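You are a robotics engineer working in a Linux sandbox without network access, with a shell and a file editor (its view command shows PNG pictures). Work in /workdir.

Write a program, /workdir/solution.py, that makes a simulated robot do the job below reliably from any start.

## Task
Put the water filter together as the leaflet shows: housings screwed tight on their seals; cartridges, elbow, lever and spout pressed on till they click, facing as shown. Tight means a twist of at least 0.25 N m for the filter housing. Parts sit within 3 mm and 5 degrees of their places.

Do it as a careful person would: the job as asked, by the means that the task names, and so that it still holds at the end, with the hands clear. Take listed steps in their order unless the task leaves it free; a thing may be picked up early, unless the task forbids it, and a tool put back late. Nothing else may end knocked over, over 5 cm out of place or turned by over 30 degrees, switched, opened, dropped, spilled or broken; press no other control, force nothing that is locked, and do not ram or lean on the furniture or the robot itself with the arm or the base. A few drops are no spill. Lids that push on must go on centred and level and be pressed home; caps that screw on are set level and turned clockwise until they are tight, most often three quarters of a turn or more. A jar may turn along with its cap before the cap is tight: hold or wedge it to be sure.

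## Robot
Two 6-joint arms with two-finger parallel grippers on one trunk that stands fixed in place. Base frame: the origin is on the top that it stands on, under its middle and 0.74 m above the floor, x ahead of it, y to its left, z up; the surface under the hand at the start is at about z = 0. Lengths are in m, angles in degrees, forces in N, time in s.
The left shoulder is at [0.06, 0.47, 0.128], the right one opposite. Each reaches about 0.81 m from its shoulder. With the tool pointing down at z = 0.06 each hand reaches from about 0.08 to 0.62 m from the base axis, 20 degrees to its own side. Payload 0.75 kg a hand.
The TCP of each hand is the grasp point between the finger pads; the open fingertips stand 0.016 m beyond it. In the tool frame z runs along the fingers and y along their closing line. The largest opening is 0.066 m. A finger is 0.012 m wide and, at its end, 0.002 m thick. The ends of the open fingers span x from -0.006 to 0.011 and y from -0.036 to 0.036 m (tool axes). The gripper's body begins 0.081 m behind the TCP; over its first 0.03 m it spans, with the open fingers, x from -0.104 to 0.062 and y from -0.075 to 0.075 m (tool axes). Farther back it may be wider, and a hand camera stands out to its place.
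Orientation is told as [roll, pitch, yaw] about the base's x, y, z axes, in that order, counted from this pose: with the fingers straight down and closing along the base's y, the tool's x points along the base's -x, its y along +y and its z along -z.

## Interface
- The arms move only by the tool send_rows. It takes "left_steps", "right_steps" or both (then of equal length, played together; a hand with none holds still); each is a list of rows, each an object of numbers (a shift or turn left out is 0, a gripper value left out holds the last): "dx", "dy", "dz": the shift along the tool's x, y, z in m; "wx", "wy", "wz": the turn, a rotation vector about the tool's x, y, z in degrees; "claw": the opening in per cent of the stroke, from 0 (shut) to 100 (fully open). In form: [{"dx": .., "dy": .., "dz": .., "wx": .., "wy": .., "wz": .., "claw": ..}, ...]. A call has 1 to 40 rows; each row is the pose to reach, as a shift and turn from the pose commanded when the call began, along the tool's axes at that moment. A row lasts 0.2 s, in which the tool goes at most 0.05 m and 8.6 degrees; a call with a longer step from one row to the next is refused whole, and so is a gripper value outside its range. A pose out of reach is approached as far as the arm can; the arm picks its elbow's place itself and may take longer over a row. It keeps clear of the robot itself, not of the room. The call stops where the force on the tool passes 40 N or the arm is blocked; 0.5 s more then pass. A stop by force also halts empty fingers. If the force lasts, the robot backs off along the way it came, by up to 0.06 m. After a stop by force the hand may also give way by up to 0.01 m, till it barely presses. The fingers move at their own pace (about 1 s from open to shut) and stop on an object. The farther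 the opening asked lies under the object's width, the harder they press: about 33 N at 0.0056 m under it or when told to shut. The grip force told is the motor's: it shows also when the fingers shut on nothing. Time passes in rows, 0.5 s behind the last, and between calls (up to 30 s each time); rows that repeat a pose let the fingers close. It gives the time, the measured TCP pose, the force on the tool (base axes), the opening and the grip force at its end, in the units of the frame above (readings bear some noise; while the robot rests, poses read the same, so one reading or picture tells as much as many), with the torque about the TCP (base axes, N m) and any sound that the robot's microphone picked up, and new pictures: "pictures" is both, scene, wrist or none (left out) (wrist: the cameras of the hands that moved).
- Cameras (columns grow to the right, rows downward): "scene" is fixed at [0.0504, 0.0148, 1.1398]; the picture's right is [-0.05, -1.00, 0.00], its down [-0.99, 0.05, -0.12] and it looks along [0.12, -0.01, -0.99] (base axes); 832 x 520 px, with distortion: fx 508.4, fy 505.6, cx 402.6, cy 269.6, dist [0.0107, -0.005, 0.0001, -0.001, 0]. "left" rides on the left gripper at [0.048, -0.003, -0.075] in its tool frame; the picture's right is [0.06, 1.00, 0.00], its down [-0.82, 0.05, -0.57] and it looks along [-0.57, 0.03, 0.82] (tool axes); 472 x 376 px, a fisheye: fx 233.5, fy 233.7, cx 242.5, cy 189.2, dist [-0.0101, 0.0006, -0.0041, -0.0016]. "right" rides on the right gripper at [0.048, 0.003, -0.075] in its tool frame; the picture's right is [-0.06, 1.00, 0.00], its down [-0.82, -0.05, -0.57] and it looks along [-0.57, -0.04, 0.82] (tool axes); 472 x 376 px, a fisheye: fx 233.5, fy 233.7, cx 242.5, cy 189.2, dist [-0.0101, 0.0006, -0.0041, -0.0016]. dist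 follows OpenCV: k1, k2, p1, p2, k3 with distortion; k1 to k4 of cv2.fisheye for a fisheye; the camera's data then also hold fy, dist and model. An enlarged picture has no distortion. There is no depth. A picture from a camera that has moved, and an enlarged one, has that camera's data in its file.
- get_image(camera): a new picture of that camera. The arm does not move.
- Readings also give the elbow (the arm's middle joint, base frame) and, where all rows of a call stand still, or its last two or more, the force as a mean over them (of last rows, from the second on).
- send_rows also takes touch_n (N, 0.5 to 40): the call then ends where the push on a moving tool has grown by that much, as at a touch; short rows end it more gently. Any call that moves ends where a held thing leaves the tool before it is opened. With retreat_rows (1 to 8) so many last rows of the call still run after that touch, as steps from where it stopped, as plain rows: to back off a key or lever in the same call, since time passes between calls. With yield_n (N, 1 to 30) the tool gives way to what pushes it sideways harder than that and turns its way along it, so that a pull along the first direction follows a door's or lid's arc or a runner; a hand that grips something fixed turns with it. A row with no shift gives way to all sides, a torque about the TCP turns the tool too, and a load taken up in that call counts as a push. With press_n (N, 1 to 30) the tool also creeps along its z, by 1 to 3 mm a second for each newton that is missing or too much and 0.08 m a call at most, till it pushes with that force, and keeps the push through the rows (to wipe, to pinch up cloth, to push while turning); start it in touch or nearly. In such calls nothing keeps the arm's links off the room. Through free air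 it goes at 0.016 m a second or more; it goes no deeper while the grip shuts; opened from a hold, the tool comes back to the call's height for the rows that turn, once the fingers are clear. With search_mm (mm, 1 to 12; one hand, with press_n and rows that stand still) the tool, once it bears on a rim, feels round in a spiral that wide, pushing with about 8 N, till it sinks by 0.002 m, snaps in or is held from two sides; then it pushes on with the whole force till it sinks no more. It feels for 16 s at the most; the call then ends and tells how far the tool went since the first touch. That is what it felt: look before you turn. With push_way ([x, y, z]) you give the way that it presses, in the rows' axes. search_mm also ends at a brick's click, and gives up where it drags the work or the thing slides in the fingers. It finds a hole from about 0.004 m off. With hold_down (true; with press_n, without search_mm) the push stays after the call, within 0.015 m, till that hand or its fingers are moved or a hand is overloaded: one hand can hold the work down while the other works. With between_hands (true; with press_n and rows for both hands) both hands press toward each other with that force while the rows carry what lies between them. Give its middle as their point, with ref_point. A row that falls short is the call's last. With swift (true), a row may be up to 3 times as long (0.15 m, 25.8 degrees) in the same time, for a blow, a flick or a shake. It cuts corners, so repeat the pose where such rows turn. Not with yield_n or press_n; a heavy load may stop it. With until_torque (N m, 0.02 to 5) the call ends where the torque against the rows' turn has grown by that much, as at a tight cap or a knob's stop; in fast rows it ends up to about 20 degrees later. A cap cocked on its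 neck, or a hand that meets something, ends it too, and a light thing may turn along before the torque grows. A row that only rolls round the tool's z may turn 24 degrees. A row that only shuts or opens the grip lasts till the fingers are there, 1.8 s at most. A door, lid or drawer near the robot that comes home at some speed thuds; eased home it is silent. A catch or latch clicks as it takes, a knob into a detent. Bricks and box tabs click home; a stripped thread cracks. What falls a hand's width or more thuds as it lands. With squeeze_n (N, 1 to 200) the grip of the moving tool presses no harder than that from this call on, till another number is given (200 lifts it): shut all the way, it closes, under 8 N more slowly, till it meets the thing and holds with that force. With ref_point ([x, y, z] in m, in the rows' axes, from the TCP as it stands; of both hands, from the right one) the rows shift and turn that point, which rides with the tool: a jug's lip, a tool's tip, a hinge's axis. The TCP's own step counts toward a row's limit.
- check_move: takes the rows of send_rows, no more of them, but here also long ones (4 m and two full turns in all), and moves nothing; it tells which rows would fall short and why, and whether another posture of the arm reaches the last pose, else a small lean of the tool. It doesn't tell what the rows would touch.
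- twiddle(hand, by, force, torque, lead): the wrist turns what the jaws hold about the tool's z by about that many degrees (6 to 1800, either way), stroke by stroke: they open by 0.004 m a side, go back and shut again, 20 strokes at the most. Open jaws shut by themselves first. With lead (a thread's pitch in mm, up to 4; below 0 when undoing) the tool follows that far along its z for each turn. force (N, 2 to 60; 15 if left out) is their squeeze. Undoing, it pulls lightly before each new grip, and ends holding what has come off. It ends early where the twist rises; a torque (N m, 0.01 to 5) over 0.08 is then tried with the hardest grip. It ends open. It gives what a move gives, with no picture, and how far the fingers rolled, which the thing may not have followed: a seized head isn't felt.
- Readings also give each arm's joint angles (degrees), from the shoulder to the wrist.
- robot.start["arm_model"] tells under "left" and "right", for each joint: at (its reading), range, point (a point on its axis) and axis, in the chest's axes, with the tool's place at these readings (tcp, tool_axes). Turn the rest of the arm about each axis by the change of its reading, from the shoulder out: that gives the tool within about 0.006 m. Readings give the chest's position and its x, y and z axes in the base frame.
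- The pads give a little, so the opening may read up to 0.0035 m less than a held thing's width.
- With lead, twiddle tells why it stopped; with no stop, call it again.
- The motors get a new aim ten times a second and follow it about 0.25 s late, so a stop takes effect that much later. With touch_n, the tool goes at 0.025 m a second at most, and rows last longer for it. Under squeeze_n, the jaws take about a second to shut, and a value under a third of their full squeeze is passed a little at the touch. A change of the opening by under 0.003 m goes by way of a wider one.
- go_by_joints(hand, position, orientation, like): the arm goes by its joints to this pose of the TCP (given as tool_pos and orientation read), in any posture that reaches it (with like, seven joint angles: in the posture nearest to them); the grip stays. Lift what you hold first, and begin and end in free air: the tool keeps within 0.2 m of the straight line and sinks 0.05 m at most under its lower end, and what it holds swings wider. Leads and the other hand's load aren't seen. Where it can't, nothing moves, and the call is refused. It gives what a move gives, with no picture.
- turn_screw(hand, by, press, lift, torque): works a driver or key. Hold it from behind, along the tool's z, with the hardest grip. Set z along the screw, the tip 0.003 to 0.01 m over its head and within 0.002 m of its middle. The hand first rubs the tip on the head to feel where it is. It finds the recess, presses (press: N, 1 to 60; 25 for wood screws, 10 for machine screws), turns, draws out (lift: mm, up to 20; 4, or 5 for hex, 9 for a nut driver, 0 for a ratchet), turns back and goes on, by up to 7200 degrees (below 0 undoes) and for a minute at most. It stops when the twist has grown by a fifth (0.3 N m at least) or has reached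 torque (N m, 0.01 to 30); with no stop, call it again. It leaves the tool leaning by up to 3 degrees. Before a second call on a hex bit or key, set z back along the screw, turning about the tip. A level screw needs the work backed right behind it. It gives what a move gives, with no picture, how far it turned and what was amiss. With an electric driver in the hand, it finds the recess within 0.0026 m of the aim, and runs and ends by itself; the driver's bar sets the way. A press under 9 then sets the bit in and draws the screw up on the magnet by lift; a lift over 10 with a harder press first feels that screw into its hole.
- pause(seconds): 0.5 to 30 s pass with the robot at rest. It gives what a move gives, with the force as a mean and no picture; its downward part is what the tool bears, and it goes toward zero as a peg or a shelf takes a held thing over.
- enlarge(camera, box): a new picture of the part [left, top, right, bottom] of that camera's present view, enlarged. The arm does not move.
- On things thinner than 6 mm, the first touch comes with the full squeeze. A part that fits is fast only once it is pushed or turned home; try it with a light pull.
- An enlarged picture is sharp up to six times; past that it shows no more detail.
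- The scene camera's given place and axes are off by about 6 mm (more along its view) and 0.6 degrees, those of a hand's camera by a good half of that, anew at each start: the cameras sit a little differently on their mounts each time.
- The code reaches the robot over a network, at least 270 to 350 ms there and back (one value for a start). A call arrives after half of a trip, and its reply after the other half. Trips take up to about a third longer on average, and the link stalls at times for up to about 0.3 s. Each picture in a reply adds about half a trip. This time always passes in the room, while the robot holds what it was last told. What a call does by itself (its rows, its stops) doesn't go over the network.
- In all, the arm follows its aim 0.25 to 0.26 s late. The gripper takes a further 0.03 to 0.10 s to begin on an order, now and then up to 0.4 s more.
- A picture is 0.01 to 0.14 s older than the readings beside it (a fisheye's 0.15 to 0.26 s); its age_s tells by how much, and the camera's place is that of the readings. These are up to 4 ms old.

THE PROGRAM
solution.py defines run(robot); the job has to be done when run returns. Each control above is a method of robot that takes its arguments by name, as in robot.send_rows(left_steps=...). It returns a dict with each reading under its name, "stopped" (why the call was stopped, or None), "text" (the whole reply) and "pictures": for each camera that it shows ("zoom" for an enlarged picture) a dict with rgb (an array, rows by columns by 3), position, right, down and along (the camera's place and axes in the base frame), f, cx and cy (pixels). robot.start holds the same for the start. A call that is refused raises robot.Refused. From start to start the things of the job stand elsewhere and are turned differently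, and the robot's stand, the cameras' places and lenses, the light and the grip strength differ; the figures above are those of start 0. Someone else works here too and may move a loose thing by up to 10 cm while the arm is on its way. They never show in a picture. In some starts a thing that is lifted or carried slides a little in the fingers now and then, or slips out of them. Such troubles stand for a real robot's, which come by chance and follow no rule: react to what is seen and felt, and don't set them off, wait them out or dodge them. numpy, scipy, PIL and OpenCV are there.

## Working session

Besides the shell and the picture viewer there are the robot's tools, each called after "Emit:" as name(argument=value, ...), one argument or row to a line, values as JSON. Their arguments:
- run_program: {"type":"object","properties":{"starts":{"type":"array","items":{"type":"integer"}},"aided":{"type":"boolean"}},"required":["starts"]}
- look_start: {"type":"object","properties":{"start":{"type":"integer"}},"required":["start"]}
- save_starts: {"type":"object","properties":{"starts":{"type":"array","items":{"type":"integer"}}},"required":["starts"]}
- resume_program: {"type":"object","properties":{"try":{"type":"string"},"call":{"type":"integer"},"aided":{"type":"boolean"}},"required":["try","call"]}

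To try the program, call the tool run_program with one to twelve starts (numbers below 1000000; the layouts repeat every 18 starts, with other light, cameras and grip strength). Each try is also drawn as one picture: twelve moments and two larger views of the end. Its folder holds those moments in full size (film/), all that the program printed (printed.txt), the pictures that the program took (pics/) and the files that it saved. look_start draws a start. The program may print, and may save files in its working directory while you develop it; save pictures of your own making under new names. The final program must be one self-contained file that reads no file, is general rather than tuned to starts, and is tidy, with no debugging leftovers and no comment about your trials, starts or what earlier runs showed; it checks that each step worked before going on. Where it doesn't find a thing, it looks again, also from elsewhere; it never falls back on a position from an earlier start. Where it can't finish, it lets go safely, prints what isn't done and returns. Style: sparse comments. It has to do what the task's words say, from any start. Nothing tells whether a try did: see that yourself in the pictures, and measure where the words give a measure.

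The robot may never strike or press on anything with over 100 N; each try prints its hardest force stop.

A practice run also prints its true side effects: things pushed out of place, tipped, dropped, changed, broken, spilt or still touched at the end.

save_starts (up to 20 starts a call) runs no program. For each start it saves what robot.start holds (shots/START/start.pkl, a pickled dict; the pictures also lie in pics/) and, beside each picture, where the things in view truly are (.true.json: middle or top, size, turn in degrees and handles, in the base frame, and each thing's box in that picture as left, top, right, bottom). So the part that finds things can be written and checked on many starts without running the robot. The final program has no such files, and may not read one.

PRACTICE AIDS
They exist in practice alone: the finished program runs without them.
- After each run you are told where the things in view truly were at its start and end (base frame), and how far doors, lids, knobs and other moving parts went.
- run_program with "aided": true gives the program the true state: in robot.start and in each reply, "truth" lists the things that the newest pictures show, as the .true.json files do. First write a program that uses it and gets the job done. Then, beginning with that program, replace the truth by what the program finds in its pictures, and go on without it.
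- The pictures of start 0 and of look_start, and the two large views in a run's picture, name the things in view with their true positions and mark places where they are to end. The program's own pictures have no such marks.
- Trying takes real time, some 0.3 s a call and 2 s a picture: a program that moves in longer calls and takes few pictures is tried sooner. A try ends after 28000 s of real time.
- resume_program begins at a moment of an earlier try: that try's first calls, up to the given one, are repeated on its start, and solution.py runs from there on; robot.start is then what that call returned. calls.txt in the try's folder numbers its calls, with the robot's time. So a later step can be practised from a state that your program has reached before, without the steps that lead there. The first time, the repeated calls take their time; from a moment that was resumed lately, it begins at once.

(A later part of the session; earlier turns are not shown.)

```bash
cd /workdir; ls -la . src runs tmp; wc -l src/*.py *.py
```

```text
.:
total 96
drwxr-xr-x  8 agent agent  4096 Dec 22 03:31 .
drwxr-xr-x 22 root  root   4096 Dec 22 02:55 ..
-rw-r--r--  1 agent agent  2050 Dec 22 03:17 dev.py
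drwxr-xr-x  2 agent agent  4096 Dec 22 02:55 pics
drwxr-xr-x 15 agent agent  4096 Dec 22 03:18 runs
-rw-r--r--  1 agent agent  1934 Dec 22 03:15 shape.py
drwxr-xr-x 24 agent agent  4096 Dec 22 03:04 shots
-rw-r--r--  1 agent agent 12566 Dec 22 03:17 solution.py
drwxr-xr-x  2 agent agent  4096 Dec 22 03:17 src
drwxr-xr-x  3 agent agent  4096 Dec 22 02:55 start0
-rw-r--r--  1 agent agent  1148 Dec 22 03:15 t1.py
-rw-r--r--  1 agent agent  3205 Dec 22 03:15 t2.py
-rw-r--r--  1 agent agent  2465 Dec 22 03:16 t2lib.py
-rw-r--r--  1 agent agent  1000 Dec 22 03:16 t3.py
-rw-r--r--  1 agent agent  1568 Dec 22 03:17 t4.py
-rw-r--r--  1 agent agent  1236 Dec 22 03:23 t5.py
-rw-r--r--  1 agent agent  1822 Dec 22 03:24 t6.py
-rw-r--r--  1 agent agent  3293 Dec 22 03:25 t7.py
-rw-r--r--  1 agent agent  2864 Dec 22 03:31 t8.py
drwxr-xr-x  2 agent agent  4096 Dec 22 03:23 tmp

runs:
total 60
drwxr-xr-x 15 agent agent 4096 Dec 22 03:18 .
drwxr-xr-x  8 agent agent 4096 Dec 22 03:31 ..
drwxr-xr-x  4 agent agent 4096 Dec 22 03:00 002_start13
drwxr-xr-x  4 agent agent 4096 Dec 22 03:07 004_start13
drwxr-xr-x  4 agent agent 4096 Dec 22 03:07 004_start14
drwxr-xr-x  4 agent agent 4096 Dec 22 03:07 004_start9
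drwxr-xr-x  4 agent agent 4096 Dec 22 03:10 005_start12
drwxr-xr-x  4 agent agent 4096 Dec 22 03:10 005_start17
drwxr-xr-x  4 agent agent 4096 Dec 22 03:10 005_start9
drwxr-xr-x  4 agent agent 4096 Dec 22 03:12 006_start12
drwxr-xr-x  4 agent agent 4096 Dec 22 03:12 006_start17
drwxr-xr-x  4 agent agent 4096 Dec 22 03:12 006_start9
drwxr-xr-x  4 agent agent 4096 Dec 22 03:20 007_start13
drwxr-xr-x  4 agent agent 4096 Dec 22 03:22 007_start14
drwxr-xr-x  4 agent agent 4096 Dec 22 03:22 007_start9

src:
total 48
drwxr-xr-x 2 agent agent 4096 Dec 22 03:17 .
drwxr-xr-x 8 agent agent 4096 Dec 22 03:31 ..
-rw-r--r-- 1 agent agent 2515 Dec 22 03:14 cam.py
-rw-r--r-- 1 agent agent 3359 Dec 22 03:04 exp1.py
-rw-r--r-- 1 agent agent  754 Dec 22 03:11 exp2.py
-rw-r--r-- 1 agent agent 3124 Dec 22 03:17 exp3.py
-rw-r--r-- 1 agent agent 7096 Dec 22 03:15 fit.py
-rw-r--r-- 1 agent agent 2414 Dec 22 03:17 kin.py
-rw-r--r-- 1 agent agent 1998 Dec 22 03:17 parts.py
-rw-r--r-- 1 agent agent  888 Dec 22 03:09 rec.py
-rw-r--r-- 1 agent agent 3625 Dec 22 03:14 solid.py

tmp:
total 13244
drwxr-xr-x 2 agent agent    4096 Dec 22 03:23 .
drwxr-xr-x 8 agent agent    4096 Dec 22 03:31 ..
-rw-r--r-- 1 agent agent  388641 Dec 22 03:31 a.png
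-rw-r--r-- 1 agent agent 2821270 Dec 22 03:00 b.png
-rw-r--r-- 1 agent agent  217373 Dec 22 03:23 cal.pkl
-rw-r--r-- 1 agent agent 3306391 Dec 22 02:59 m0.png
-rw-r--r-- 1 agent agent 3347600 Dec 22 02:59 m1.png
-rw-r--r-- 1 agent agent 3458525 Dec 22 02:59 m2.png
   51 src/cam.py
   62 src/exp1.py
   14 src/exp2.py
   49 src/exp3.py
  148 src/fit.py
   51 src/kin.py
   37 src/parts.py
   21 src/rec.py
   87 src/solid.py
   37 dev.py
   37 shape.py
  259 solution.py
   19 t1.py
   47 t2.py
   39 t2lib.py
   16 t3.py
   26 t4.py
   17 t5.py
   32 t6.py
   60 t7.py
   43 t8.py
 1152 total
```

```bash
cd /workdir; cat src/kin.py src/cam.py src/solid.py
```

```text
import numpy as np
from scipy.spatial.transform import Rotation
SH = {'left': np.array([0.06, 0.47, 0.128]), 'right': np.array([0.06, -0.47, 0.128])}
R0 = np.diag([-1.0, 1, -1])
def rot(v):
    return Rotation.from_rotvec(v).as_matrix()
def rotvec(R):
    return Rotation.from_matrix(R).as_rotvec()
def rx(d): return rot([np.radians(d), 0, 0])
def ry(d): return rot([0, np.radians(d), 0])
def rz(d): return rot([0, 0, np.radians(d)])
def pose(R, p):
    T = np.eye(4); T[:3, :3] = R; T[:3, 3] = p
    return T
def inv(T):
    return pose(T[:3, :3].T, -T[:3, :3].T @ T[:3, 3])
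def from_rpy(o):
    return Rotation.from_euler('xyz', o, degrees=True).as_matrix() @ R0
def to_rpy(R):
    return Rotation.from_matrix(R @ R0.T).as_euler('xyz', degrees=True)
def read_pose(r, h):
    return pose(from_rpy(r[h + '_orientation']), r[h + '_tool_pos'])
def tool(p, yaw, lean=0, roll=0):
    return pose(rz(yaw) @ ry(-lean) @ R0 @ rz(roll), p)
SIDE = {'left': 1, 'right': -1}
def joints_of(r, h):
    q = np.radians(np.delete(r[h + '_joint angles'], 2))
    return q * ([-1, 1, 1, -1, 1, -1] if h == 'left' else 1)
def spin(axis, a):
    c, s = np.cos(a), np.sin(a)
    return np.array([[c, 0, s], [0, 1, 0], [-s, 0, c]] if axis == 1 else [[c, -s, 0], [s, c, 0], [0, 0, 1]])
def chain(h, q):
    """Tool pose, and the point and axis of each joint."""
    R, p, points, axes = np.eye(3), SH[h], [], []
    for a, axis, link in zip(q, (2, 1, 1, 2, 1, 2), ([0, 0, 0], [0.06, 0, 0.3], [0, 0, 0.3], [0, 0, 0], [0, 0, 0.2], [0, 0, 0])):
        points.append(p); axes.append(R[:, axis])
        R = R @ spin(axis, a)
        p = p + R @ link
    return pose(R, p), np.array(points), np.array(axes)
def solve(h, T):
    """Joint angles for a tool pose (elbow up, wrist unflipped), or None if out of reach."""
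    w = T[:3, 3] - 0.2 * T[:3, 2] - SH[h]
    r, upper = np.hypot(w[0], w[1]), np.hypot(0.06, 0.3)
    bend = (r * r + w[2] ** 2 - upper ** 2 - 0.09) / (0.6 * upper)
    if abs(bend) > 1:
        return None
    bend, kink = np.arccos(bend), np.arctan2(0.06, 0.3)
    waist = np.arctan2(w[1], w[0])
    shoulder = np.arctan2(r, w[2]) - np.arctan2(0.3 * np.sin(bend), upper + 0.3 * np.cos(bend)) - kink
    W = (spin(2, waist) @ spin(1, shoulder + bend + kink)).T @ T[:3, :3]
    return np.array([waist, shoulder, bend + kink, np.arctan2(W[1, 2], W[0, 2]), np.arccos(np.clip(W[2, 2], -1, 1)), np.arctan2(W[2, 1], -W[2, 0])])
import cv2
class View:
    def __init__(self, pic, T=None, gain=1.0):
        self.rgb = pic['rgb']
        self.image = self.rgb.astype(np.float32) * np.float32(gain)
        self.blockers = []
        self.f, self.fy, self.c = pic['f'], pic.get('fy', pic['f']), np.array([pic['cx'], pic['cy']])
        self.model, self.k = pic.get('model'), np.array(pic.get('dist', []), float)
        U, _, V = np.linalg.svd(np.c_[pic['right'], pic['down'], pic['along']])
        self.told = pose(U @ V, pic['position'])
        self.T = self.told.copy() if T is None else T
    def pixels(self, c):
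        x, y, z = c[..., 0], c[..., 1], c[..., 2]
        k = self.k
        if self.model == 'fisheye':
            r = np.hypot(x, y) + 1e-12
            a = np.minimum(np.arctan2(r, z), 1.45)
            s = a * (1 + a**2 * (k[0] + a**2 * (k[1] + a**2 * (k[2] + a**2 * k[3])))) / r
            x, y = x * s, y * s
        else:
            z = np.maximum(z, 1e-4)
            x, y = x / z, y / z
            if self.model:
                r2 = np.minimum(x * x + y * y, 3)
                s = 1 + r2 * (k[0] + r2 * (k[1] + r2 * k[4]))
                x, y = x * s + 2 * k[2] * x * y + k[3] * (r2 + 2 * x * x), y * s + k[2] * (r2 + 2 * y * y) + 2 * k[3] * x * y
        return np.stack([x * self.f, y * self.fy], -1) + self.c
    def project(self, p):
        return self.pixels((np.asarray(p) - self.T[:3, 3]) @ self.T[:3, :3])
    def rays(self, uv):
        uv = np.asarray(uv, float)
        want = (uv - self.c) / [self.f, self.fy]
        def lift(m):
            if self.model != 'fisheye':
                return np.concatenate([m, np.ones_like(m[..., :1])], -1)
            a = np.linalg.norm(m, axis=-1, keepdims=True) + 1e-12
            return np.concatenate([m * np.sin(a) / a, np.cos(a)], -1)
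        m = want
        for _ in range(5 if self.model else 0):
            m = m + (uv - self.pixels(lift(m))) / [self.f, self.fy]
        d = lift(m) @ self.T[:3, :3].T
        return d / np.linalg.norm(d, axis=-1, keepdims=True)
    def on_plane(self, uv, z):
        d = self.rays(uv)
        return self.T[:3, 3] + d * ((z - self.T[2, 3]) / np.minimum(d[..., 2], -1e-3))[..., None]
    def shows(self, uv, margin=3):
        h, w = self.rgb.shape[:2]
        inside = (uv[..., 0] > margin) & (uv[..., 0] < w - 1 - margin) & (uv[..., 1] > margin) & (uv[..., 1] < h - 1 - margin)
        if self.model == 'fisheye':
            inside &= np.linalg.norm(uv - self.c, axis=-1) < 1.02 * self.f
        return inside
from scipy.spatial import ConvexHull


class Solid:
    """A convex piece of a model; corners in mm."""

    def __init__(self, corners, colour):
        p = np.asarray(corners, float) / 1000
        hull = ConvexHull(p)
        eq, self.colour = hull.equations, colour
        face, k = np.divmod(np.arange(3 * len(eq)), 3)
        other = hull.neighbors.ravel()
        keep = (face < other) & (np.sum(eq[face, :3] * eq[other, :3], 1) < 1 - 1e-7)
        face, other, k = face[keep], other[keep], k[keep]
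        self.a, self.b = p[hull.simplices[face, (k + 1) % 3]], p[hull.simplices[face, (k + 2) % 3]]
        self.sides = eq[face], eq[other]
        self.planes = eq[np.unique(np.round(eq, 6) + 0.0, axis=0, return_index=True)[1]]
        self.corners = p[hull.vertices]
        self.middle = (p.min(0) + p.max(0)) / 2
        self.radius = np.linalg.norm(p - self.middle, axis=1).max()

    def hit(self, eye, rays):
        depth = np.full(len(rays), np.inf)
        to = self.middle - eye
        near = np.flatnonzero(to @ to - (rays @ to) ** 2 < self.radius ** 2)
        if len(near):
            slope = rays[near] @ self.planes[:, :3].T
            t = -(self.planes[:, :3] @ eye + self.planes[:, 3]) / (slope + 1e-15)
            enter, leave = np.where(slope < 0, t, 0).max(1), np.where(slope < 0, np.inf, t).min(1)
            depth[near] = np.where((enter < leave) & (enter > 0), enter, np.inf)
        return depth

    def outline(self, eye, step):
        """Points, tangents and outward directions of the silhouette."""
        A, B = self.sides
        fa, fb = A[:, :3] @ eye + A[:, 3] > 0, B[:, :3] @ eye + B[:, 3] > 0
        a, b = self.a[fa != fb], self.b[fa != fb]
        length = np.linalg.norm(b - a, axis=1)
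        ends = np.cumsum(length)
        if not len(ends):
            return np.zeros((3, 0, 3))
        s = np.arange(0.5 * step, ends[-1], step)
        i = np.searchsorted(ends, s)
        along = (b - a)[i] / length[i, None]
        p = b[i] - along * (ends[i] - s)[:, None]
        out = unit(np.cross(along, p - eye))
        return p, along, out * np.sign(np.sum(out * (p - self.middle), 1))[:, None]


def unit(v):
    return v / (np.linalg.norm(v, axis=-1, keepdims=True) + 1e-12)


def apply(T, p):
    return np.asarray(p) @ T[:3, :3].T + T[:3, 3]


def turned(profile, colour, at=(0, 0, 0), R=np.eye(3)):
    """A solid of revolution from (radius, height) pairs."""
    a = np.arange(28) * 2 * np.pi / 28
    p = np.vstack([np.c_[1.004 * r * np.cos(a), 1.004 * r * np.sin(a), h + 0 * a] for r, h in profile])
    return Solid(p @ R.T + at, colour)


def block(lo, hi, colour, fillet=0.0):
    signs = np.array([(i, j, k) for i in (-1, 1) for j in (-1, 1) for k in (-1, 1)])
    lo, hi = np.array(lo, float), np.array(hi, float)
    core = (lo + hi) / 2 + signs * ((hi - lo) / 2 - fillet)
    fan = unit(np.array([(i, j, k) for i in range(3) for j in range(3) for k in range(3) if max(i, j, k) == 2], float))
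    return Solid(np.vstack([c + fillet * fan * s for c, s in zip(core, signs)]), colour)


def swept(sections, colour):
    return [Solid(np.vstack(pair), colour) for pair in zip(sections[:-1], sections[1:])]


def cast(scene, eye, rays):
    """Depth and number of the first solid met by each ray; scene: [(solids, pose)]."""
    depth, first, n = np.full(len(rays), np.inf), np.full(len(rays), -1), 0
    for solids, T in scene:
        e, r = (eye - T[:3, 3]) @ T[:3, :3], rays @ T[:3, :3]
        for s in solids:
            d = s.hit(e, r)
            first[d < depth] = n
            depth = np.minimum(d, depth)
            n += 1
    return depth, first
```

```bash
cd /workdir; cat src/fit.py src/parts.py src/rec.py dev.py
```

```text
def tones(rgb):
    """Log brightness and two log colour ratios of balanced colours."""
    l = np.log(rgb + 10.0)
    return (l[..., 0] + l[..., 1] + l[..., 2]) / 3, l[..., 0] - l[..., 1], l[..., 2] - l[..., 1]


def ramp(x, lo, hi):
    return np.clip((x - lo) / (hi - lo), 0, 1)


def looks(colour, rgb):
    """How well balanced colours fit a material, 0 to 1."""
    y, a, b = tones(rgb)
    if colour == 'blue':
        return ramp(b - a, 0.4, 0.8)
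    if colour == 'red':
        return ramp(a + 0.5 * b, 0.35, 0.7) * ramp(a, 0.3, 0.6)
    if colour == 'wood':
        return ramp(a - b, 0.28, 0.42) * ramp(a + 0.5 * b, 0.4, 0.25) * ramp(b, -0.08, -0.18)
    if colour == 'brass':
        return ramp(b, -0.3, -0.6)
    plain = ramp(np.abs(a - b), 0.42, 0.24)
    if colour == 'white':
        return plain * ramp(y, 4.1, 4.7)
    if colour == 'black':
        return plain * ramp(y, 4.45, 4.1)
    if colour == 'grey':
        return plain * ramp(y, 3.7, 4.2)
    return np.ones_like(y)


def balance(rgb, before=None):
    """Gains that bring the table's wood to a standard colour."""
    pixels = rgb[::3, ::3].reshape(-1, 3).astype(float)
    y, a, b = tones(pixels)
    wood = pixels[(a - b > 0.5) & (a + 0.5 * b < 0.3) & (b < -0.2) & (b > -0.7) & (y > 3.9)]
    if len(wood) < 0.04 * len(pixels):
        return np.array([0.95, 1.03, 1.13]) if before is None else before
    return np.array([128, 97, 70]) / np.median(wood, 0)


def contour(view, solids, T, others=(), spacing=3.0):
    """The visible outline of a model: points, their pixels and normals, and the colours on both sides."""
    eye = view.T[:3, 3]
    e = apply(inv(T), eye)
    found = []
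    for n, s in enumerate(solids):
        if s.colour:
            p, along, out = s.outline(e, max(0.0008, spacing * max(np.linalg.norm(s.middle - e), s.radius) / view.f))
            found.append(np.c_[apply(T, p), along @ T[:3, :3].T, out @ T[:3, :3].T, np.full(len(p), n)])
    found = np.vstack(found)
    uv = view.project(found[:, :3])
    keep = view.shows(uv) & ((found[:, :3] - eye) @ view.T[:3, 2] > 0.01)
    found, uv = found[keep], uv[keep]
    p, along, out, own = found[:, :3], found[:, 3:6], found[:, 6:9], found[:, 9].astype(int)
    far = np.linalg.norm(p - eye, axis=1)
    side = out * np.maximum(0.0003, 1.2 * far / view.f)[:, None]
    scene = [(solids, T), *others]
    depth, first = cast(scene, eye, unit(np.vstack([p - side, p + side]) - eye))
    colours = np.array([s.colour or 'unknown' for model, _ in scene for s in model] + ['unknown'])
    n = len(p)
    inner, outer = colours[own], colours[first[n:]]
    clear = (inner != outer) & ((first[n:] < 0) | (depth[n:] > far - 0.002))
    keep = (first[:n] == own) & clear
    t = unit(view.project(p + along * 1e-4) - uv)
    normal = np.c_[-t[:, 1], t[:, 0]]
    normal *= np.sign(np.sum(normal * (view.project(p + out * 1e-4) - uv), 1))[:, None]
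    return p[keep], uv[keep], normal[keep], inner[keep], outer[keep]


def edges(view, uv, normal, inner, outer, reach):
    """The four likeliest places of each outline point along its normal, with their merits."""
    s = np.arange(-reach - 3, reach + 4)
    at = (uv[:, None] + normal[:, None] * s[:, None]).astype(np.float32)
    side = (normal[:, None, ::-1] * [0.8, -0.8]).astype(np.float32)
    line = sum(cv2.remap(view.image, at + d, None, cv2.INTER_LINEAR, borderMode=cv2.BORDER_REPLICATE) for d in (side, -side)) / 2
    within, beyond = (line[:, :-4] + line[:, 1:-3]) / 2, (line[:, 3:-1] + line[:, 4:]) / 2
    dy, da, db = (q - p for p, q in zip(tones(within), tones(beyond)))
    merit = np.sqrt(dy ** 2 + 2 * da ** 2 + 2 * db ** 2)
    merit = merit ** 2 / (merit ** 2 + 0.2 ** 2)
    for c in set(inner):
        i = inner == c
        like = looks(c, line[i])
        merit[i] *= 0.03 + np.maximum(like[:, :-4], like[:, 1:-3])
        if c in ('blue', 'red', 'black'):
            merit[i] *= 1 - 0.9 * like[:, 4:]
        elif c == 'white':
            merit[i] *= 1 - 0.8 * like[:, 4:] * ramp(dy[i], -0.2, 0)
    merit[outer == 'white'] *= 0.1 + looks('white', line[outer == 'white', 4:])
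    slope = np.linalg.norm(line[:, 3:-1] - line[:, 1:-3], axis=2)
    a, b, c = slope[:, :-2], slope[:, 1:-1], slope[:, 2:]
    merit = merit[:, 1:-1] * ((b >= a) & (b > c)) * view.shows(at[:, 3:-3])
    place = s[3:-3] + 0.5 * (a - c) / np.minimum(a - 2 * b + c, -1e-6)
    best = np.argsort(-merit, 1)[:, :4]
    return np.take_along_axis(place, best, 1) * (np.take_along_axis(merit, best, 1) > 0), np.take_along_axis(merit, best, 1)


def nudged(T, x, about):
    R = rot(x[3:])
    return pose(R @ T[:3, :3], about + x[:3] + R @ (T[:3, 3] - about))


def gap(T, base, about):
    """The shift and turn (about a point of the base pose) that lead from base to T."""
    return np.r_[apply(T @ inv(base), about) - about, rotvec(T[:3, :3] @ base[:3, :3].T)]


def spread(shift, turn):
    """Information matrix from standard deviations in m and degrees."""
    return np.diag(1 / np.r_[np.broadcast_to(shift, 3), np.radians(np.broadcast_to(turn, 3))] ** 2)


def settle(J, place, merit, prior, pull, reach):
    """Robust solution of the linearised edge fit, narrowing from reach to a pixel."""
    x, worth = np.zeros(J.shape[1]), min(1.0, 60 / len(J)) / 0.5 ** 2
    for sigma in np.geomspace(reach / 2, max(0.6, reach / 8), 9):
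        miss = place - (J @ x)[:, None]
        w = merit * np.exp(-0.5 * (miss / sigma) ** 2)
        w /= w.sum(1, keepdims=True) + 0.12
        H = (J * w.sum(1)[:, None]).T @ J * worth / max(1.0, sigma / 1.5) ** 2
        x = np.linalg.solve(H + prior, J.T @ (w * place).sum(1) * worth / max(1.0, sigma / 1.5) ** 2 + pull)
    miss = place - (J @ x)[:, None]
    return x, H, np.minimum(1, 1.5 * merit * np.exp(-0.5 * (miss / 1.2) ** 2)).max(1)


class Fit:
    """A model's pose refined on the edges of some views, near a prior."""

    def __init__(self, views, solids, T, prior, others=(), reaches=(12, 6, 3), mean=None, spacing=3.0):
        mean = T if mean is None else mean
        corners = np.vstack([s.corners for s in solids])
        middle = (corners.min(0) + corners.max(0)) / 2
        self.score, self.count, self.info = 0.0, 0, np.zeros((6, 6))
        for reach in reaches:
            about, rows = apply(T, middle), []
            for view in views:
                p, uv, normal, inner, outer = contour(view, solids, T, [*others, *view.blockers], spacing)
                if len(p) > 3:
                    G = np.stack([np.sum((view.project(p + d) - uv) * normal, 1) for d in np.eye(3) * 1e-5], 1) * 1e5
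                    rows.append((np.c_[G, np.cross(p - about, G)], *edges(view, uv, normal, inner, outer, reach)))
            if not rows:
                self.score, self.count = 0.0, 0
                break
            J, place, merit = (np.vstack(r) for r in zip(*rows))
            x, self.info, support = settle(J, place, merit, prior, prior @ gap(mean, T, about), reach)
            T = nudged(T, x, about)
            self.score, self.count = support.mean(), len(support)
        self.T, self.about = T, apply(T, middle)
def foot_model():
    m = [block([-110, -75, 10.5], [110, 75, 32], 'white', 6)]
    for x in (-50, 50):
        m += [turned([(24.7, 32), (24.7, 46), (23, 48)], 'white', (x, 30, 0)),
              turned([(4.7, 48), (4.7, 58), (3.7, 60)], 'blue', (x, 30, 0))]
    return m + [turned([(9.6, 32), (9.6, 48)], 'blue', (-72, -47, 0)),
                turned([(11, 32), (11, 48)], None, (0, -47, 0)),
                turned([(10, 32), (10, 38)], None, (72, -47, 0)),
                turned([(3.3, 38), (3.3, 48), (2.1, 50)], 'brass', (72, -47, 0))]


def cartridge_model(colour):
    return [turned([(19, 0), (19, 13.5)], colour), turned([(18.6, 13.5), (18.6, 94)], colour),
            turned([(19, 94), (19, 98.7), (17.7, 100)], colour)]


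def spout_model():
    ring = np.array([rz(a) @ [5.05, 0, 0] for a in range(0, 360, 30)])
    bend = [(ring + [0, 30, 0]) @ rx(a).T + [0, -30, 130] for a in range(0, 181, 18)]
    return [turned([(5, 0), (6, 1.5), (6, 14)], 'chrome'), turned([(10.5, 14), (10.5, 42), (6.5, 50)], 'chrome'),
            *swept([ring + [0, 0, 50], *bend, bend[-1] - [0, 0, 19]], 'chrome')]


MODELS = {
    'foot': foot_model(),
    'seal': swept([np.array([[r, 0, z] for r in (25.55, 29.6) for z in (0, 3.5)]) @ rz(a).T for a in range(0, 361, 15)], 'red'),
    'elbow': [turned([(3.1, 0), (4, 1.3), (4, 14)], 'white'), turned([(8, 14), (8, 38), (5, 42)], 'white'),
              turned([(7.5, 0), (7.5, 22)], 'white', (0, 0, 32), ry(-90)),
              turned([(6, 22), (6, 26)], 'blue', (0, 0, 32), ry(-90))],
    'lever': [turned([(11, 0), (11, 21), (9.5, 23)], 'blue'), block([-3.7, -40, 8.6], [3.7, -5, 22], 'blue', 1.2)],
    'sediment': cartridge_model('white'),
    'carbon': cartridge_model('black'),
    'housing': [turned([(29, 0), (29, 16)], 'blue'), turned([(28, 16), (28, 122)], None),
                turned([(28.9, 122), (28.9, 125.5), (25.5, 129)], 'blue'),
                turned([(19.7, 129), (19.7, 142), (17.7, 144)], 'blue')],
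    'spout': spout_model(),
}
import pickle, time, os, cv2
LOG = []
def rec(tag, r, **kw):
    d = {k: v for k, v in r.items() if k not in ('pictures',)}
    d['pics'] = {}
    for c, p in (r.get('pictures') or {}).items():
        n = 'p%03d_%s.png' % (len(LOG), c)
        cv2.imwrite(n, p['rgb'][..., ::-1])
        d['pics'][c] = dict({k: v for k, v in p.items() if k != 'rgb'}, file=n)
    d['tag'] = tag; d['wall'] = time.time(); d.update(kw)
    LOG.append(d)
    pickle.dump(LOG, open('log.pkl', 'wb'))
    return r
def rows(A, B, hold=0, step=0.03, turn=7, **kw):
    D = inv(A) @ B
    w = np.degrees(rotvec(D[:3, :3])); p = D[:3, 3]
    n = int(max(1, np.ceil(np.linalg.norm(p) / step), np.ceil(np.linalg.norm(w) / turn)))
    out = []
    for i in list(range(1, n + 1)) + [n] * hold:
        out.append(dict(zip(('dx', 'dy', 'dz', 'wx', 'wy', 'wz'), map(float, np.r_[p, w] * i / n)), **kw))
    return out
import json, pickle, glob, sys, os
for f in os.environ.get('MODS', 'kin cam solid fit parts').split():
    exec(compile(open(f'/workdir/src/{f}.py').read(), f, 'exec'))
def shot(i): return pickle.load(open(f'/workdir/shots/{i}/start.pkl', 'rb'))
def truth(i):
    th = {}
    for c in ['scene', 'left', 'right']:
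        for t in json.load(open(f'/workdir/shots/{i}/pics/000_{c}.true.json'))['things']:
            th[(t['name'], tuple(t['centre']))] = t
    return list(th.values())
def load_pic(d, p):
    return dict(p, rgb=cv2.imread(d + '/' + p['file'])[..., ::-1].copy())
def grid(ims, n, size=None):
    if size: ims = [cv2.resize(i, size, interpolation=cv2.INTER_AREA) for i in ims]
    H = max(i.shape[0] for i in ims); W = max(i.shape[1] for i in ims)
    ims = [np.pad(i, ((0, H - i.shape[0]), (0, W - i.shape[1]), (0, 0))) for i in ims]
    while len(ims) % n: ims.append(np.zeros_like(ims[0]))
    return np.vstack([np.hstack(ims[k:k + n]) for k in range(0, len(ims), n)])
def save(im, n='a'): cv2.imwrite(f'/workdir/tmp/{n}.png', np.ascontiguousarray(im[..., ::-1]))
np.set_printoptions(precision=4, suppress=True, linewidth=170)
def overlay(view, items, scale=1, crop=None, col=(0, 255, 0)):
    im = cv2.resize(view.rgb, None, fx=scale, fy=scale, interpolation=cv2.INTER_CUBIC)
    allp = []
    for k, (solids, T) in enumerate(items):
        p, uv, n, a, b = contour(view, solids, T, [it for j, it in enumerate(items) if j != k] + view.blockers, 3)
        allp.append(uv)
        for u in uv:
            cv2.circle(im, tuple(np.round(((u + 0.5) * scale - 0.5) * 8).astype(int)), 5, col, -1, cv2.LINE_AA, 3)
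    if crop is not None:
        uv = np.vstack(allp)
        if len(uv):
            lo = np.maximum(0, (uv.min(0) - crop) * scale).astype(int); hi = ((uv.max(0) + crop) * scale).astype(int)
            im = im[lo[1]:hi[1], lo[0]:hi[0]]
    return im
def fitto(im, w, h):
    s = min(w / im.shape[1], h / im.shape[0])
    return cv2.resize(im, None, fx=s, fy=s, interpolation=cv2.INTER_AREA if s < 1 else cv2.INTER_CUBIC)
```

View /workdir/start0/pics/000_scene.png

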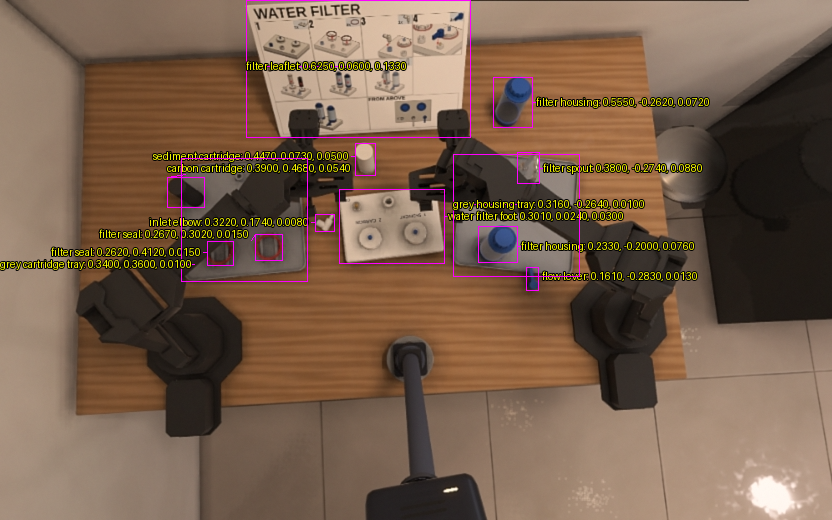

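```bash
cd /workdir; cat src/exp3.py t7.py t8.py; cat t6.py
```

```text
def run(robot):
    rec('start', robot.start)
    th = {t['name']: t for t in robot.start['truth']}
    b = np.array(th['water filter foot']['centre'])
    rng = np.random.default_rng(1)
    for h, o in (('left', 'right'), ('right', 'left')):
        P = tool([0.27, SIDE[o] * 0.44, 0.38], -SIDE[o] * 5, 20)
        rec('park', robot.go_by_joints(hand=o, position=list(P[:3, 3]), orientation=list(to_rpy(P[:3, :3]))), cmd=P, hand=o)
        d = b - SH[h]; az = np.degrees(np.arctan2(d[1], d[0]))
        poses = []
        while len(poses) < 26:
            T = tool(b + rng.uniform([-0.2, -0.25, 0.19], [0.05, 0.25, 0.33]), az + rng.uniform(-70, 70), rng.choice([0, rng.uniform(-20, 70)]), rng.uniform(-180, 180))
            q = solve(h, T)
            if q is None or np.any(np.abs(np.degrees(q) - [0, 0, 90, 0, 70, 0]) > [120, 60, 62, 70, 50, 160]) or T[0, 3] < 0.14 or T[0, 3] > 0.38 or abs(T[1, 3]) > 0.25:
                continue
            c = apply(inv(T), b) - [0.048, 0, -0.075]
            if unit(c) @ unit(np.array([-0.35, 0, 0.93])) > 0.93:
                poses.append(q)
        order = [poses.pop()]
        while poses:
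            order.append(poses.pop(int(np.argmin([np.abs(p - order[-1]).sum() for p in poses]))))
        C = None
        for q in order:
            T = chain(h, q)[0]
            if C is None:
                r = robot.go_by_joints(hand=h, position=list(T[:3, 3]), orientation=list(to_rpy(T[:3, :3])))
            else:
                n = int(np.abs(q - qc).sum() / 0.13) + 4
                steps = [rows(C, chain(h, qc + (q - qc) * min(1, i / n))[0])[-1] for i in range(1, min(n, 38) + 3)]
                q = qc + (q - qc) * min(1, len(steps) / n); T = chain(h, q)[0]
                r = robot.send_rows(**{h + '_steps': steps})
            C, qc = T, q
            rec('move', r, cmd=T, hand=h)
            if r['stopped']:
                print(r['stopped']); C = read_pose(r, h); qc = solve(h, C)
            rec('pic', robot.get_image(camera=h), hand=h)
        # fingers against the leaflet, and seen from the side
        T = tool([0.36, 0.06 * SIDE[h] + th['filter leaflet']['centre'][1], 0.26], -SIDE[h] * 30, 0)
        rec('fmove', robot.go_by_joints(hand=h, position=list(T[:3, 3]), orientation=list(to_rpy(T[:3, :3]))), cmd=T, hand=h)
        for claw in (100, 60, 25, 0, 100):
            r = rec('claw', robot.send_rows(**{h + '_steps': [{'claw': claw}] * 2}, pictures='wrist'), hand=h, claw=claw)
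            rec('clawzoom', robot.enlarge(camera=h, box=[150, 100, 340, 250]), hand=h)
        for yaw in (-45, 45):
            T = tool([0.33, 0.1 * SIDE[h], 0.25], yaw)
            r = rec('gmove', robot.go_by_joints(hand=h, position=list(T[:3, 3]), orientation=list(to_rpy(T[:3, :3]))), cmd=T, hand=h)
            v = View(robot.start['pictures']['scene'])
            u = v.project(T[:3, 3] + [0, 0, 0.09]); m = 0.15 * v.f / np.linalg.norm(T[:3, 3] - v.T[:3, 3])
            rec('gzoom', robot.enlarge(camera='scene', box=[max(0, u[0] - m), max(0, u[1] - m), min(831, u[0] + m), min(519, u[1] + m)]), hand=h)
    rec('scene', robot.get_image(camera='scene'))
from shape import *
def fingers(P,w):
    m=[]
    for s in (-1,1):
        tip=[(x,y,16) for x in (P['tx0'],P['tx1']) for y in (0,P['ty'])]
        mid=[(x,y,-30) for x in (P['bx0'],P['bx1']) for y in (P['gap'],P['by'])]
        root=[(x,y,z) for x,z in ((P['bx0'],-30),(P['bx1']+1,-30),(-24,-50),(-24,-81),(33,-45),(33,-81)) for y in (P['gap'],P['by']+(3 if z==-30 else 9))]
        for pts,c in ((tip+mid,'black'),(root,None)):
            m.append(Solid((np.array(pts,float)+[0,w*500,0])*[1,s,1],c))
    return m
groups=[]
for i in list(range(18)):
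    d=shot(i)
    for h in ('left','right'):
        p=d['pictures'][h]; v=View(p,gain=balance(p['rgb'])); v.T=inv(read_pose(d,h))@v.T
        groups.append([[(v,d[h+'_gripper_width'])],np.eye(4)])
for s in (9,14):
    d=f'runs/007_start{s}'; L=pickle.load(open(d+'/log.pkl','rb')); vs=[]
    for l in L:
        if l['tag']=='claw': w=l['left_gripper_width']; M=read_pose(l,'left'); p=load_pic(d,l['pics']['left']); g=balance(p['rgb'])
        elif l['tag']=='clawzoom': p=load_pic(d,l['pics']['zoom'])
        else: continue
        v=View(p,gain=g); v.T=inv(M)@v.T; vs.append((v,w))
    groups.append([vs,np.eye(4)])
P=dict(tx0=-2,tx1=7,ty=2,bx0=-16,bx1=20,gap=2,by=16); keys=list(P); prior=spread(0.003,0.25)
for it,reach in enumerate((16,12,8,6,4,4)):
    H=np.eye(len(keys))/3**2; g=np.zeros(len(keys)); cache={}; sc=[]
    for G_ in groups:
        vs,T=G_
        for k in range(2):
            rows=[]; about=apply(T,[0,0,0])
            for v,w in vs:
                w=round(w,4)
                if w not in cache: cache[w]=[fingers(P,w)]+[fingers(dict(P,**{k:P[k]+0.2}),w) for k in keys]
                M=cache[w]
                p,uv,n,a,b=contour(v,M[0],T); pl,me=edges(v,uv,n,a,b,reach)
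                G=np.stack([np.sum((v.project(p+d)-uv)*n,1) for d in np.eye(3)*1e-5],1)*1e5
                def dist(m):
                    _,u2,n2,_,_=contour(v,m,T,spacing=1.5); d,i=cKDTree(np.c_[u2,10*n2]).query(np.c_[uv,10*n])
                    return np.where(d<5,np.sum((u2[i]-uv)*n2[i],1),np.nan)
                S=np.zeros((len(p),len(keys)))
                if k: d0=dist(M[0]); S=np.nan_to_num(np.stack([(dist(m)-d0)/0.2 for m in M[1:]],1))
                rows.append((np.c_[G,np.cross(p-about,G)],pl,me,S))
            J,pl,me,S=(np.vstack(r) for r in zip(*rows))
            if not k:
                x,_,sup=settle(J,pl,me,prior,prior@gap(np.eye(4),T,about),reach); T=G_[1]=nudged(T,x,about); sc.append(sup.mean())
        w=me*np.exp(-0.5*(pl/(reach/3))**2); j=w.argmax(1); r=pl[np.arange(len(j)),j]; w=w.max(1)*0.3
        A=(J*w[:,None]).T@J+prior; B=(J*w[:,None]).T@S
        H+=(S*w[:,None]).T@S-B.T@np.linalg.solve(A,B); g+=S.T@(w*r)-B.T@np.linalg.solve(A,J.T@(w*r)+prior@gap(np.eye(4),T,about))
    x=np.linalg.solve(H,g)
    for k,d in zip(keys,x): P[k]+=d
    off=np.array([G[1][:3,3] for G in groups])*1000
    print({k:round(float(v),2) for k,v in P.items()},round(np.mean(sc),2),off.mean(0),off.std(0))
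print('9:',inv(groups[-2][1])[:3,3]@groups[-2][0][0][0].T[:3,:3]*1000,'14:',inv(groups[-1][1])[:3,3]@groups[-1][0][0][0].T[:3,:3]*1000)
vs,T=groups[-2]; ims=[]
for k in (0,4,5):
    v,w=vs[k]; M=fingers(P,w)
    for m in M: m.colour=m.colour or 'grey'
    ims.append(overlay(v,[(M,T)]))
save(grid(ims,3))
from dev import *
out=pickle.load(open('tmp/cal.pkl','rb'))
def loads(h,q):
    T,P,A=chain(h,q)
    ms=[(0.8,(P[1]+P[2])/2,1),(0.8,P[2]+0.6*(P[4]-P[2]),2),(0.9,apply(T,[-0.01,0,-0.11]),5)]
    return np.array([sum(A[j]@np.cross(c-P[j],[0,0,-9.81*m]) for m,c,k in ms if k>=j) for j in range(6)])
rows=[]
for (s,h),obs in out.items():
    for a,b in zip(obs[:-1],obs[1:]):
        q=solve(h,b['M']); qc=solve(h,b['cmd']); d=np.degrees(qc-solve(h,a['cmd'])); T,P,A=chain(h,q)
        rows.append((s,h,np.degrees(qc-q),d,loads(h,q),np.linalg.norm((P[4]-P[0])[:2]),np.linalg.norm((T[:3,3]-P[0])[:2])))
for j in range(6):
    R=[r for r in rows if abs(r[3][j])>4]
    e=np.array([r[2][j] for r in R]); s=np.sign([r[3][j] for r in R]); t=np.array([r[4][j] for r in R])
    if j==1: t=np.array([r[5] for r in R])
    X=np.c_[np.ones(len(e)),t,s,s*np.abs(t)]; c=np.linalg.lstsq(X,e,rcond=1e-3)[0]; res=e-X@c
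    print(j,len(e),c,'rms',res.std().round(2),'t',t.min().round(2),t.max().round(2),[round(float(np.mean([x*g for x,g,r in zip(res,s,R) if r[:2]==k])),2) for k in out])
for s in (0,5,10,15):
    th=truth(s); print(s,end=' ')
    for tn,pn in (('cartridge tray','seal'),('housing tray','spout')):
        t=[t for t in th if tn in t['name']][0]; T=pose(rz(t['yaw']),t['centre'])
        print([np.round(apply(inv(T),np.array(p['centre'])+(rz(p['yaw'])@[0,0.0273,0] if pn=='spout' else 0))[:2]*1000) for p in th if pn in p['name']],end=' ')
    print()
from shape import *
def tray(P,hold):
    m=[Solid([np.array([sx*(135-P['cr']),sy*(135-P['cr']),z])+rz(a)@[P['cr']-(0 if z else P['in']),0,0] for sx in(-1,1) for sy in(-1,1) for a in range(0,360,15) for z in (0,P['h'])],'grey')]
    return m
P=dict(cr=14,h=11,**{'in':0}); its=[]
for n in ('cartridge tray','housing tray'):
    for v,t,s in zooms(n):
        f=Fit([v],tray(P,0),pose(rz(t['yaw']),[*t['centre'][:2],0]),spread(0.01,0.7),reaches=(30,15,8)); its.append([v,f.T])
P=shapefit(lambda P:tray(P,0),P,its,spread(0.01,0.7),reach=8,sd=3)
def rack(P): return [block([x+dx-3.5,-75-35,4],[x+dx+3.5,-75+35,13],'red') for x in (-55,55) for dx in (-11,11)]+[turned([(9.5,4),(9.5,20)],'red',(0,100,0))]
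ims=[overlay(v,[(tray(P,0),T)],1) for v,T,_ in its[2:3]]
v,T,_=its[2]; ims=[overlay(v,[(rack(P),T)],1,60)]
def leaflet(P): return [Solid([[x,y,z+d] for x in(-210,210) for y,z in ((-96.5,0),(P['y'],263)) for d in (0,2)],'white')]
P=dict(y=96.5); its=[]
for s in (0,4,13,16,10,15):
    d=shot(s); p=d['pictures']['scene']; v=View(p,gain=balance(p['rgb'])); t=[t for t in truth(s if s not in (13,10) else 31 if s==13 else 10) if 'leaflet' in t['name']]
    if t: its.append([v,Fit([v],leaflet(P),pose(rz(t[0]['yaw']),[*t[0]['centre'][:2],0]),spread(0.01,0.7),reaches=(12,6)).T])
P=shapefit(leaflet,P,its,spread(0.01,0.7),reach=8,sd=10)
ims.append(overlay(its[2][0],[(leaflet(P),its[2][1])],1,50))
save(grid(ims,2))
from dev import *
from scipy.optimize import least_squares
out=pickle.load(open('tmp/cal.pkl','rb'))
def loads(h,q):
    T,P,A=chain(h,q)
    ms=[(0.8,(P[1]+P[2])/2,1),(0.8,P[2]+0.6*(P[4]-P[2]),2),(0.9,apply(T,[-0.01,0,-0.11]),5)]
    return np.array([sum(A[j]@np.cross(c-P[j],[0,0,-9.81*m]) for m,c,k in ms if k>=j) for j in range(6)])
for (s,h),obs in out.items():
    obs=[o for o in obs if o['score']>0.65]
    X=inv(obs[0]['M'])@obs[0]['told']
    for i,o in enumerate(obs):
        o['q']=solve(h,o['told']@inv(X)); o['tau']=loads(h,o['q']); o['qc']=solve(h,o['cmd'])
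        o['dir']=np.sign(o['qc']-obs[i-1]['qc']) if i else np.zeros(6)
    def res(x,mode,raw=False):
        r=[]
        B=nudged(obs[0]['B'],np.r_[x[12:14]/1000,0,0,0,np.radians(x[14])],obs[0]['B'][:3,3])
        for o in obs:
            dq=x[:6].copy()
            if mode>=1: dq+=x[15:21]*o['tau']
            if mode>=2: dq+=x[21:27]*o['dir']
            if mode>=3: dq+=x[27:33]*np.tanh(o['tau']/0.05)
            C=chain(h,o['q']+np.radians(dq))[0]@X@pose(rot(np.radians(x[9:12])),x[6:9]/1000)
            pred=o['told']@inv(C)@B
            e=gap(pred,o['fit'],o['about'])
            cov=np.linalg.inv(o['info'])+np.linalg.inv(spread(0.0003,0.08))
            r.append(e*[1e3,1e3,1e3,57.3,57.3,57.3] if raw else np.linalg.cholesky(np.linalg.inv(cov)).T@e)
        if raw: return np.array(r)
        return np.r_[np.concatenate(r),x[:6]/[1,1,1,3,3,3],x[6:9]/3,x[9:12]/0.3,x[12:15]/[.4,.4,.4],x[15:]/0.5]
    for mode in (0,1,2,3):
        x=least_squares(res,np.zeros(33),args=(mode,),loss='soft_l1',max_nfev=15).x
        print(s,h[0],mode,len(obs),'rms',np.round(np.sqrt((res(x,mode,True)**2).mean(0)),2),end=' ')
        print('off',np.round(x[:6],1),'cam',np.round(x[6:12],1)) if mode==0 else print(np.round(x[9+6*mode:15+6*mode],2))
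```

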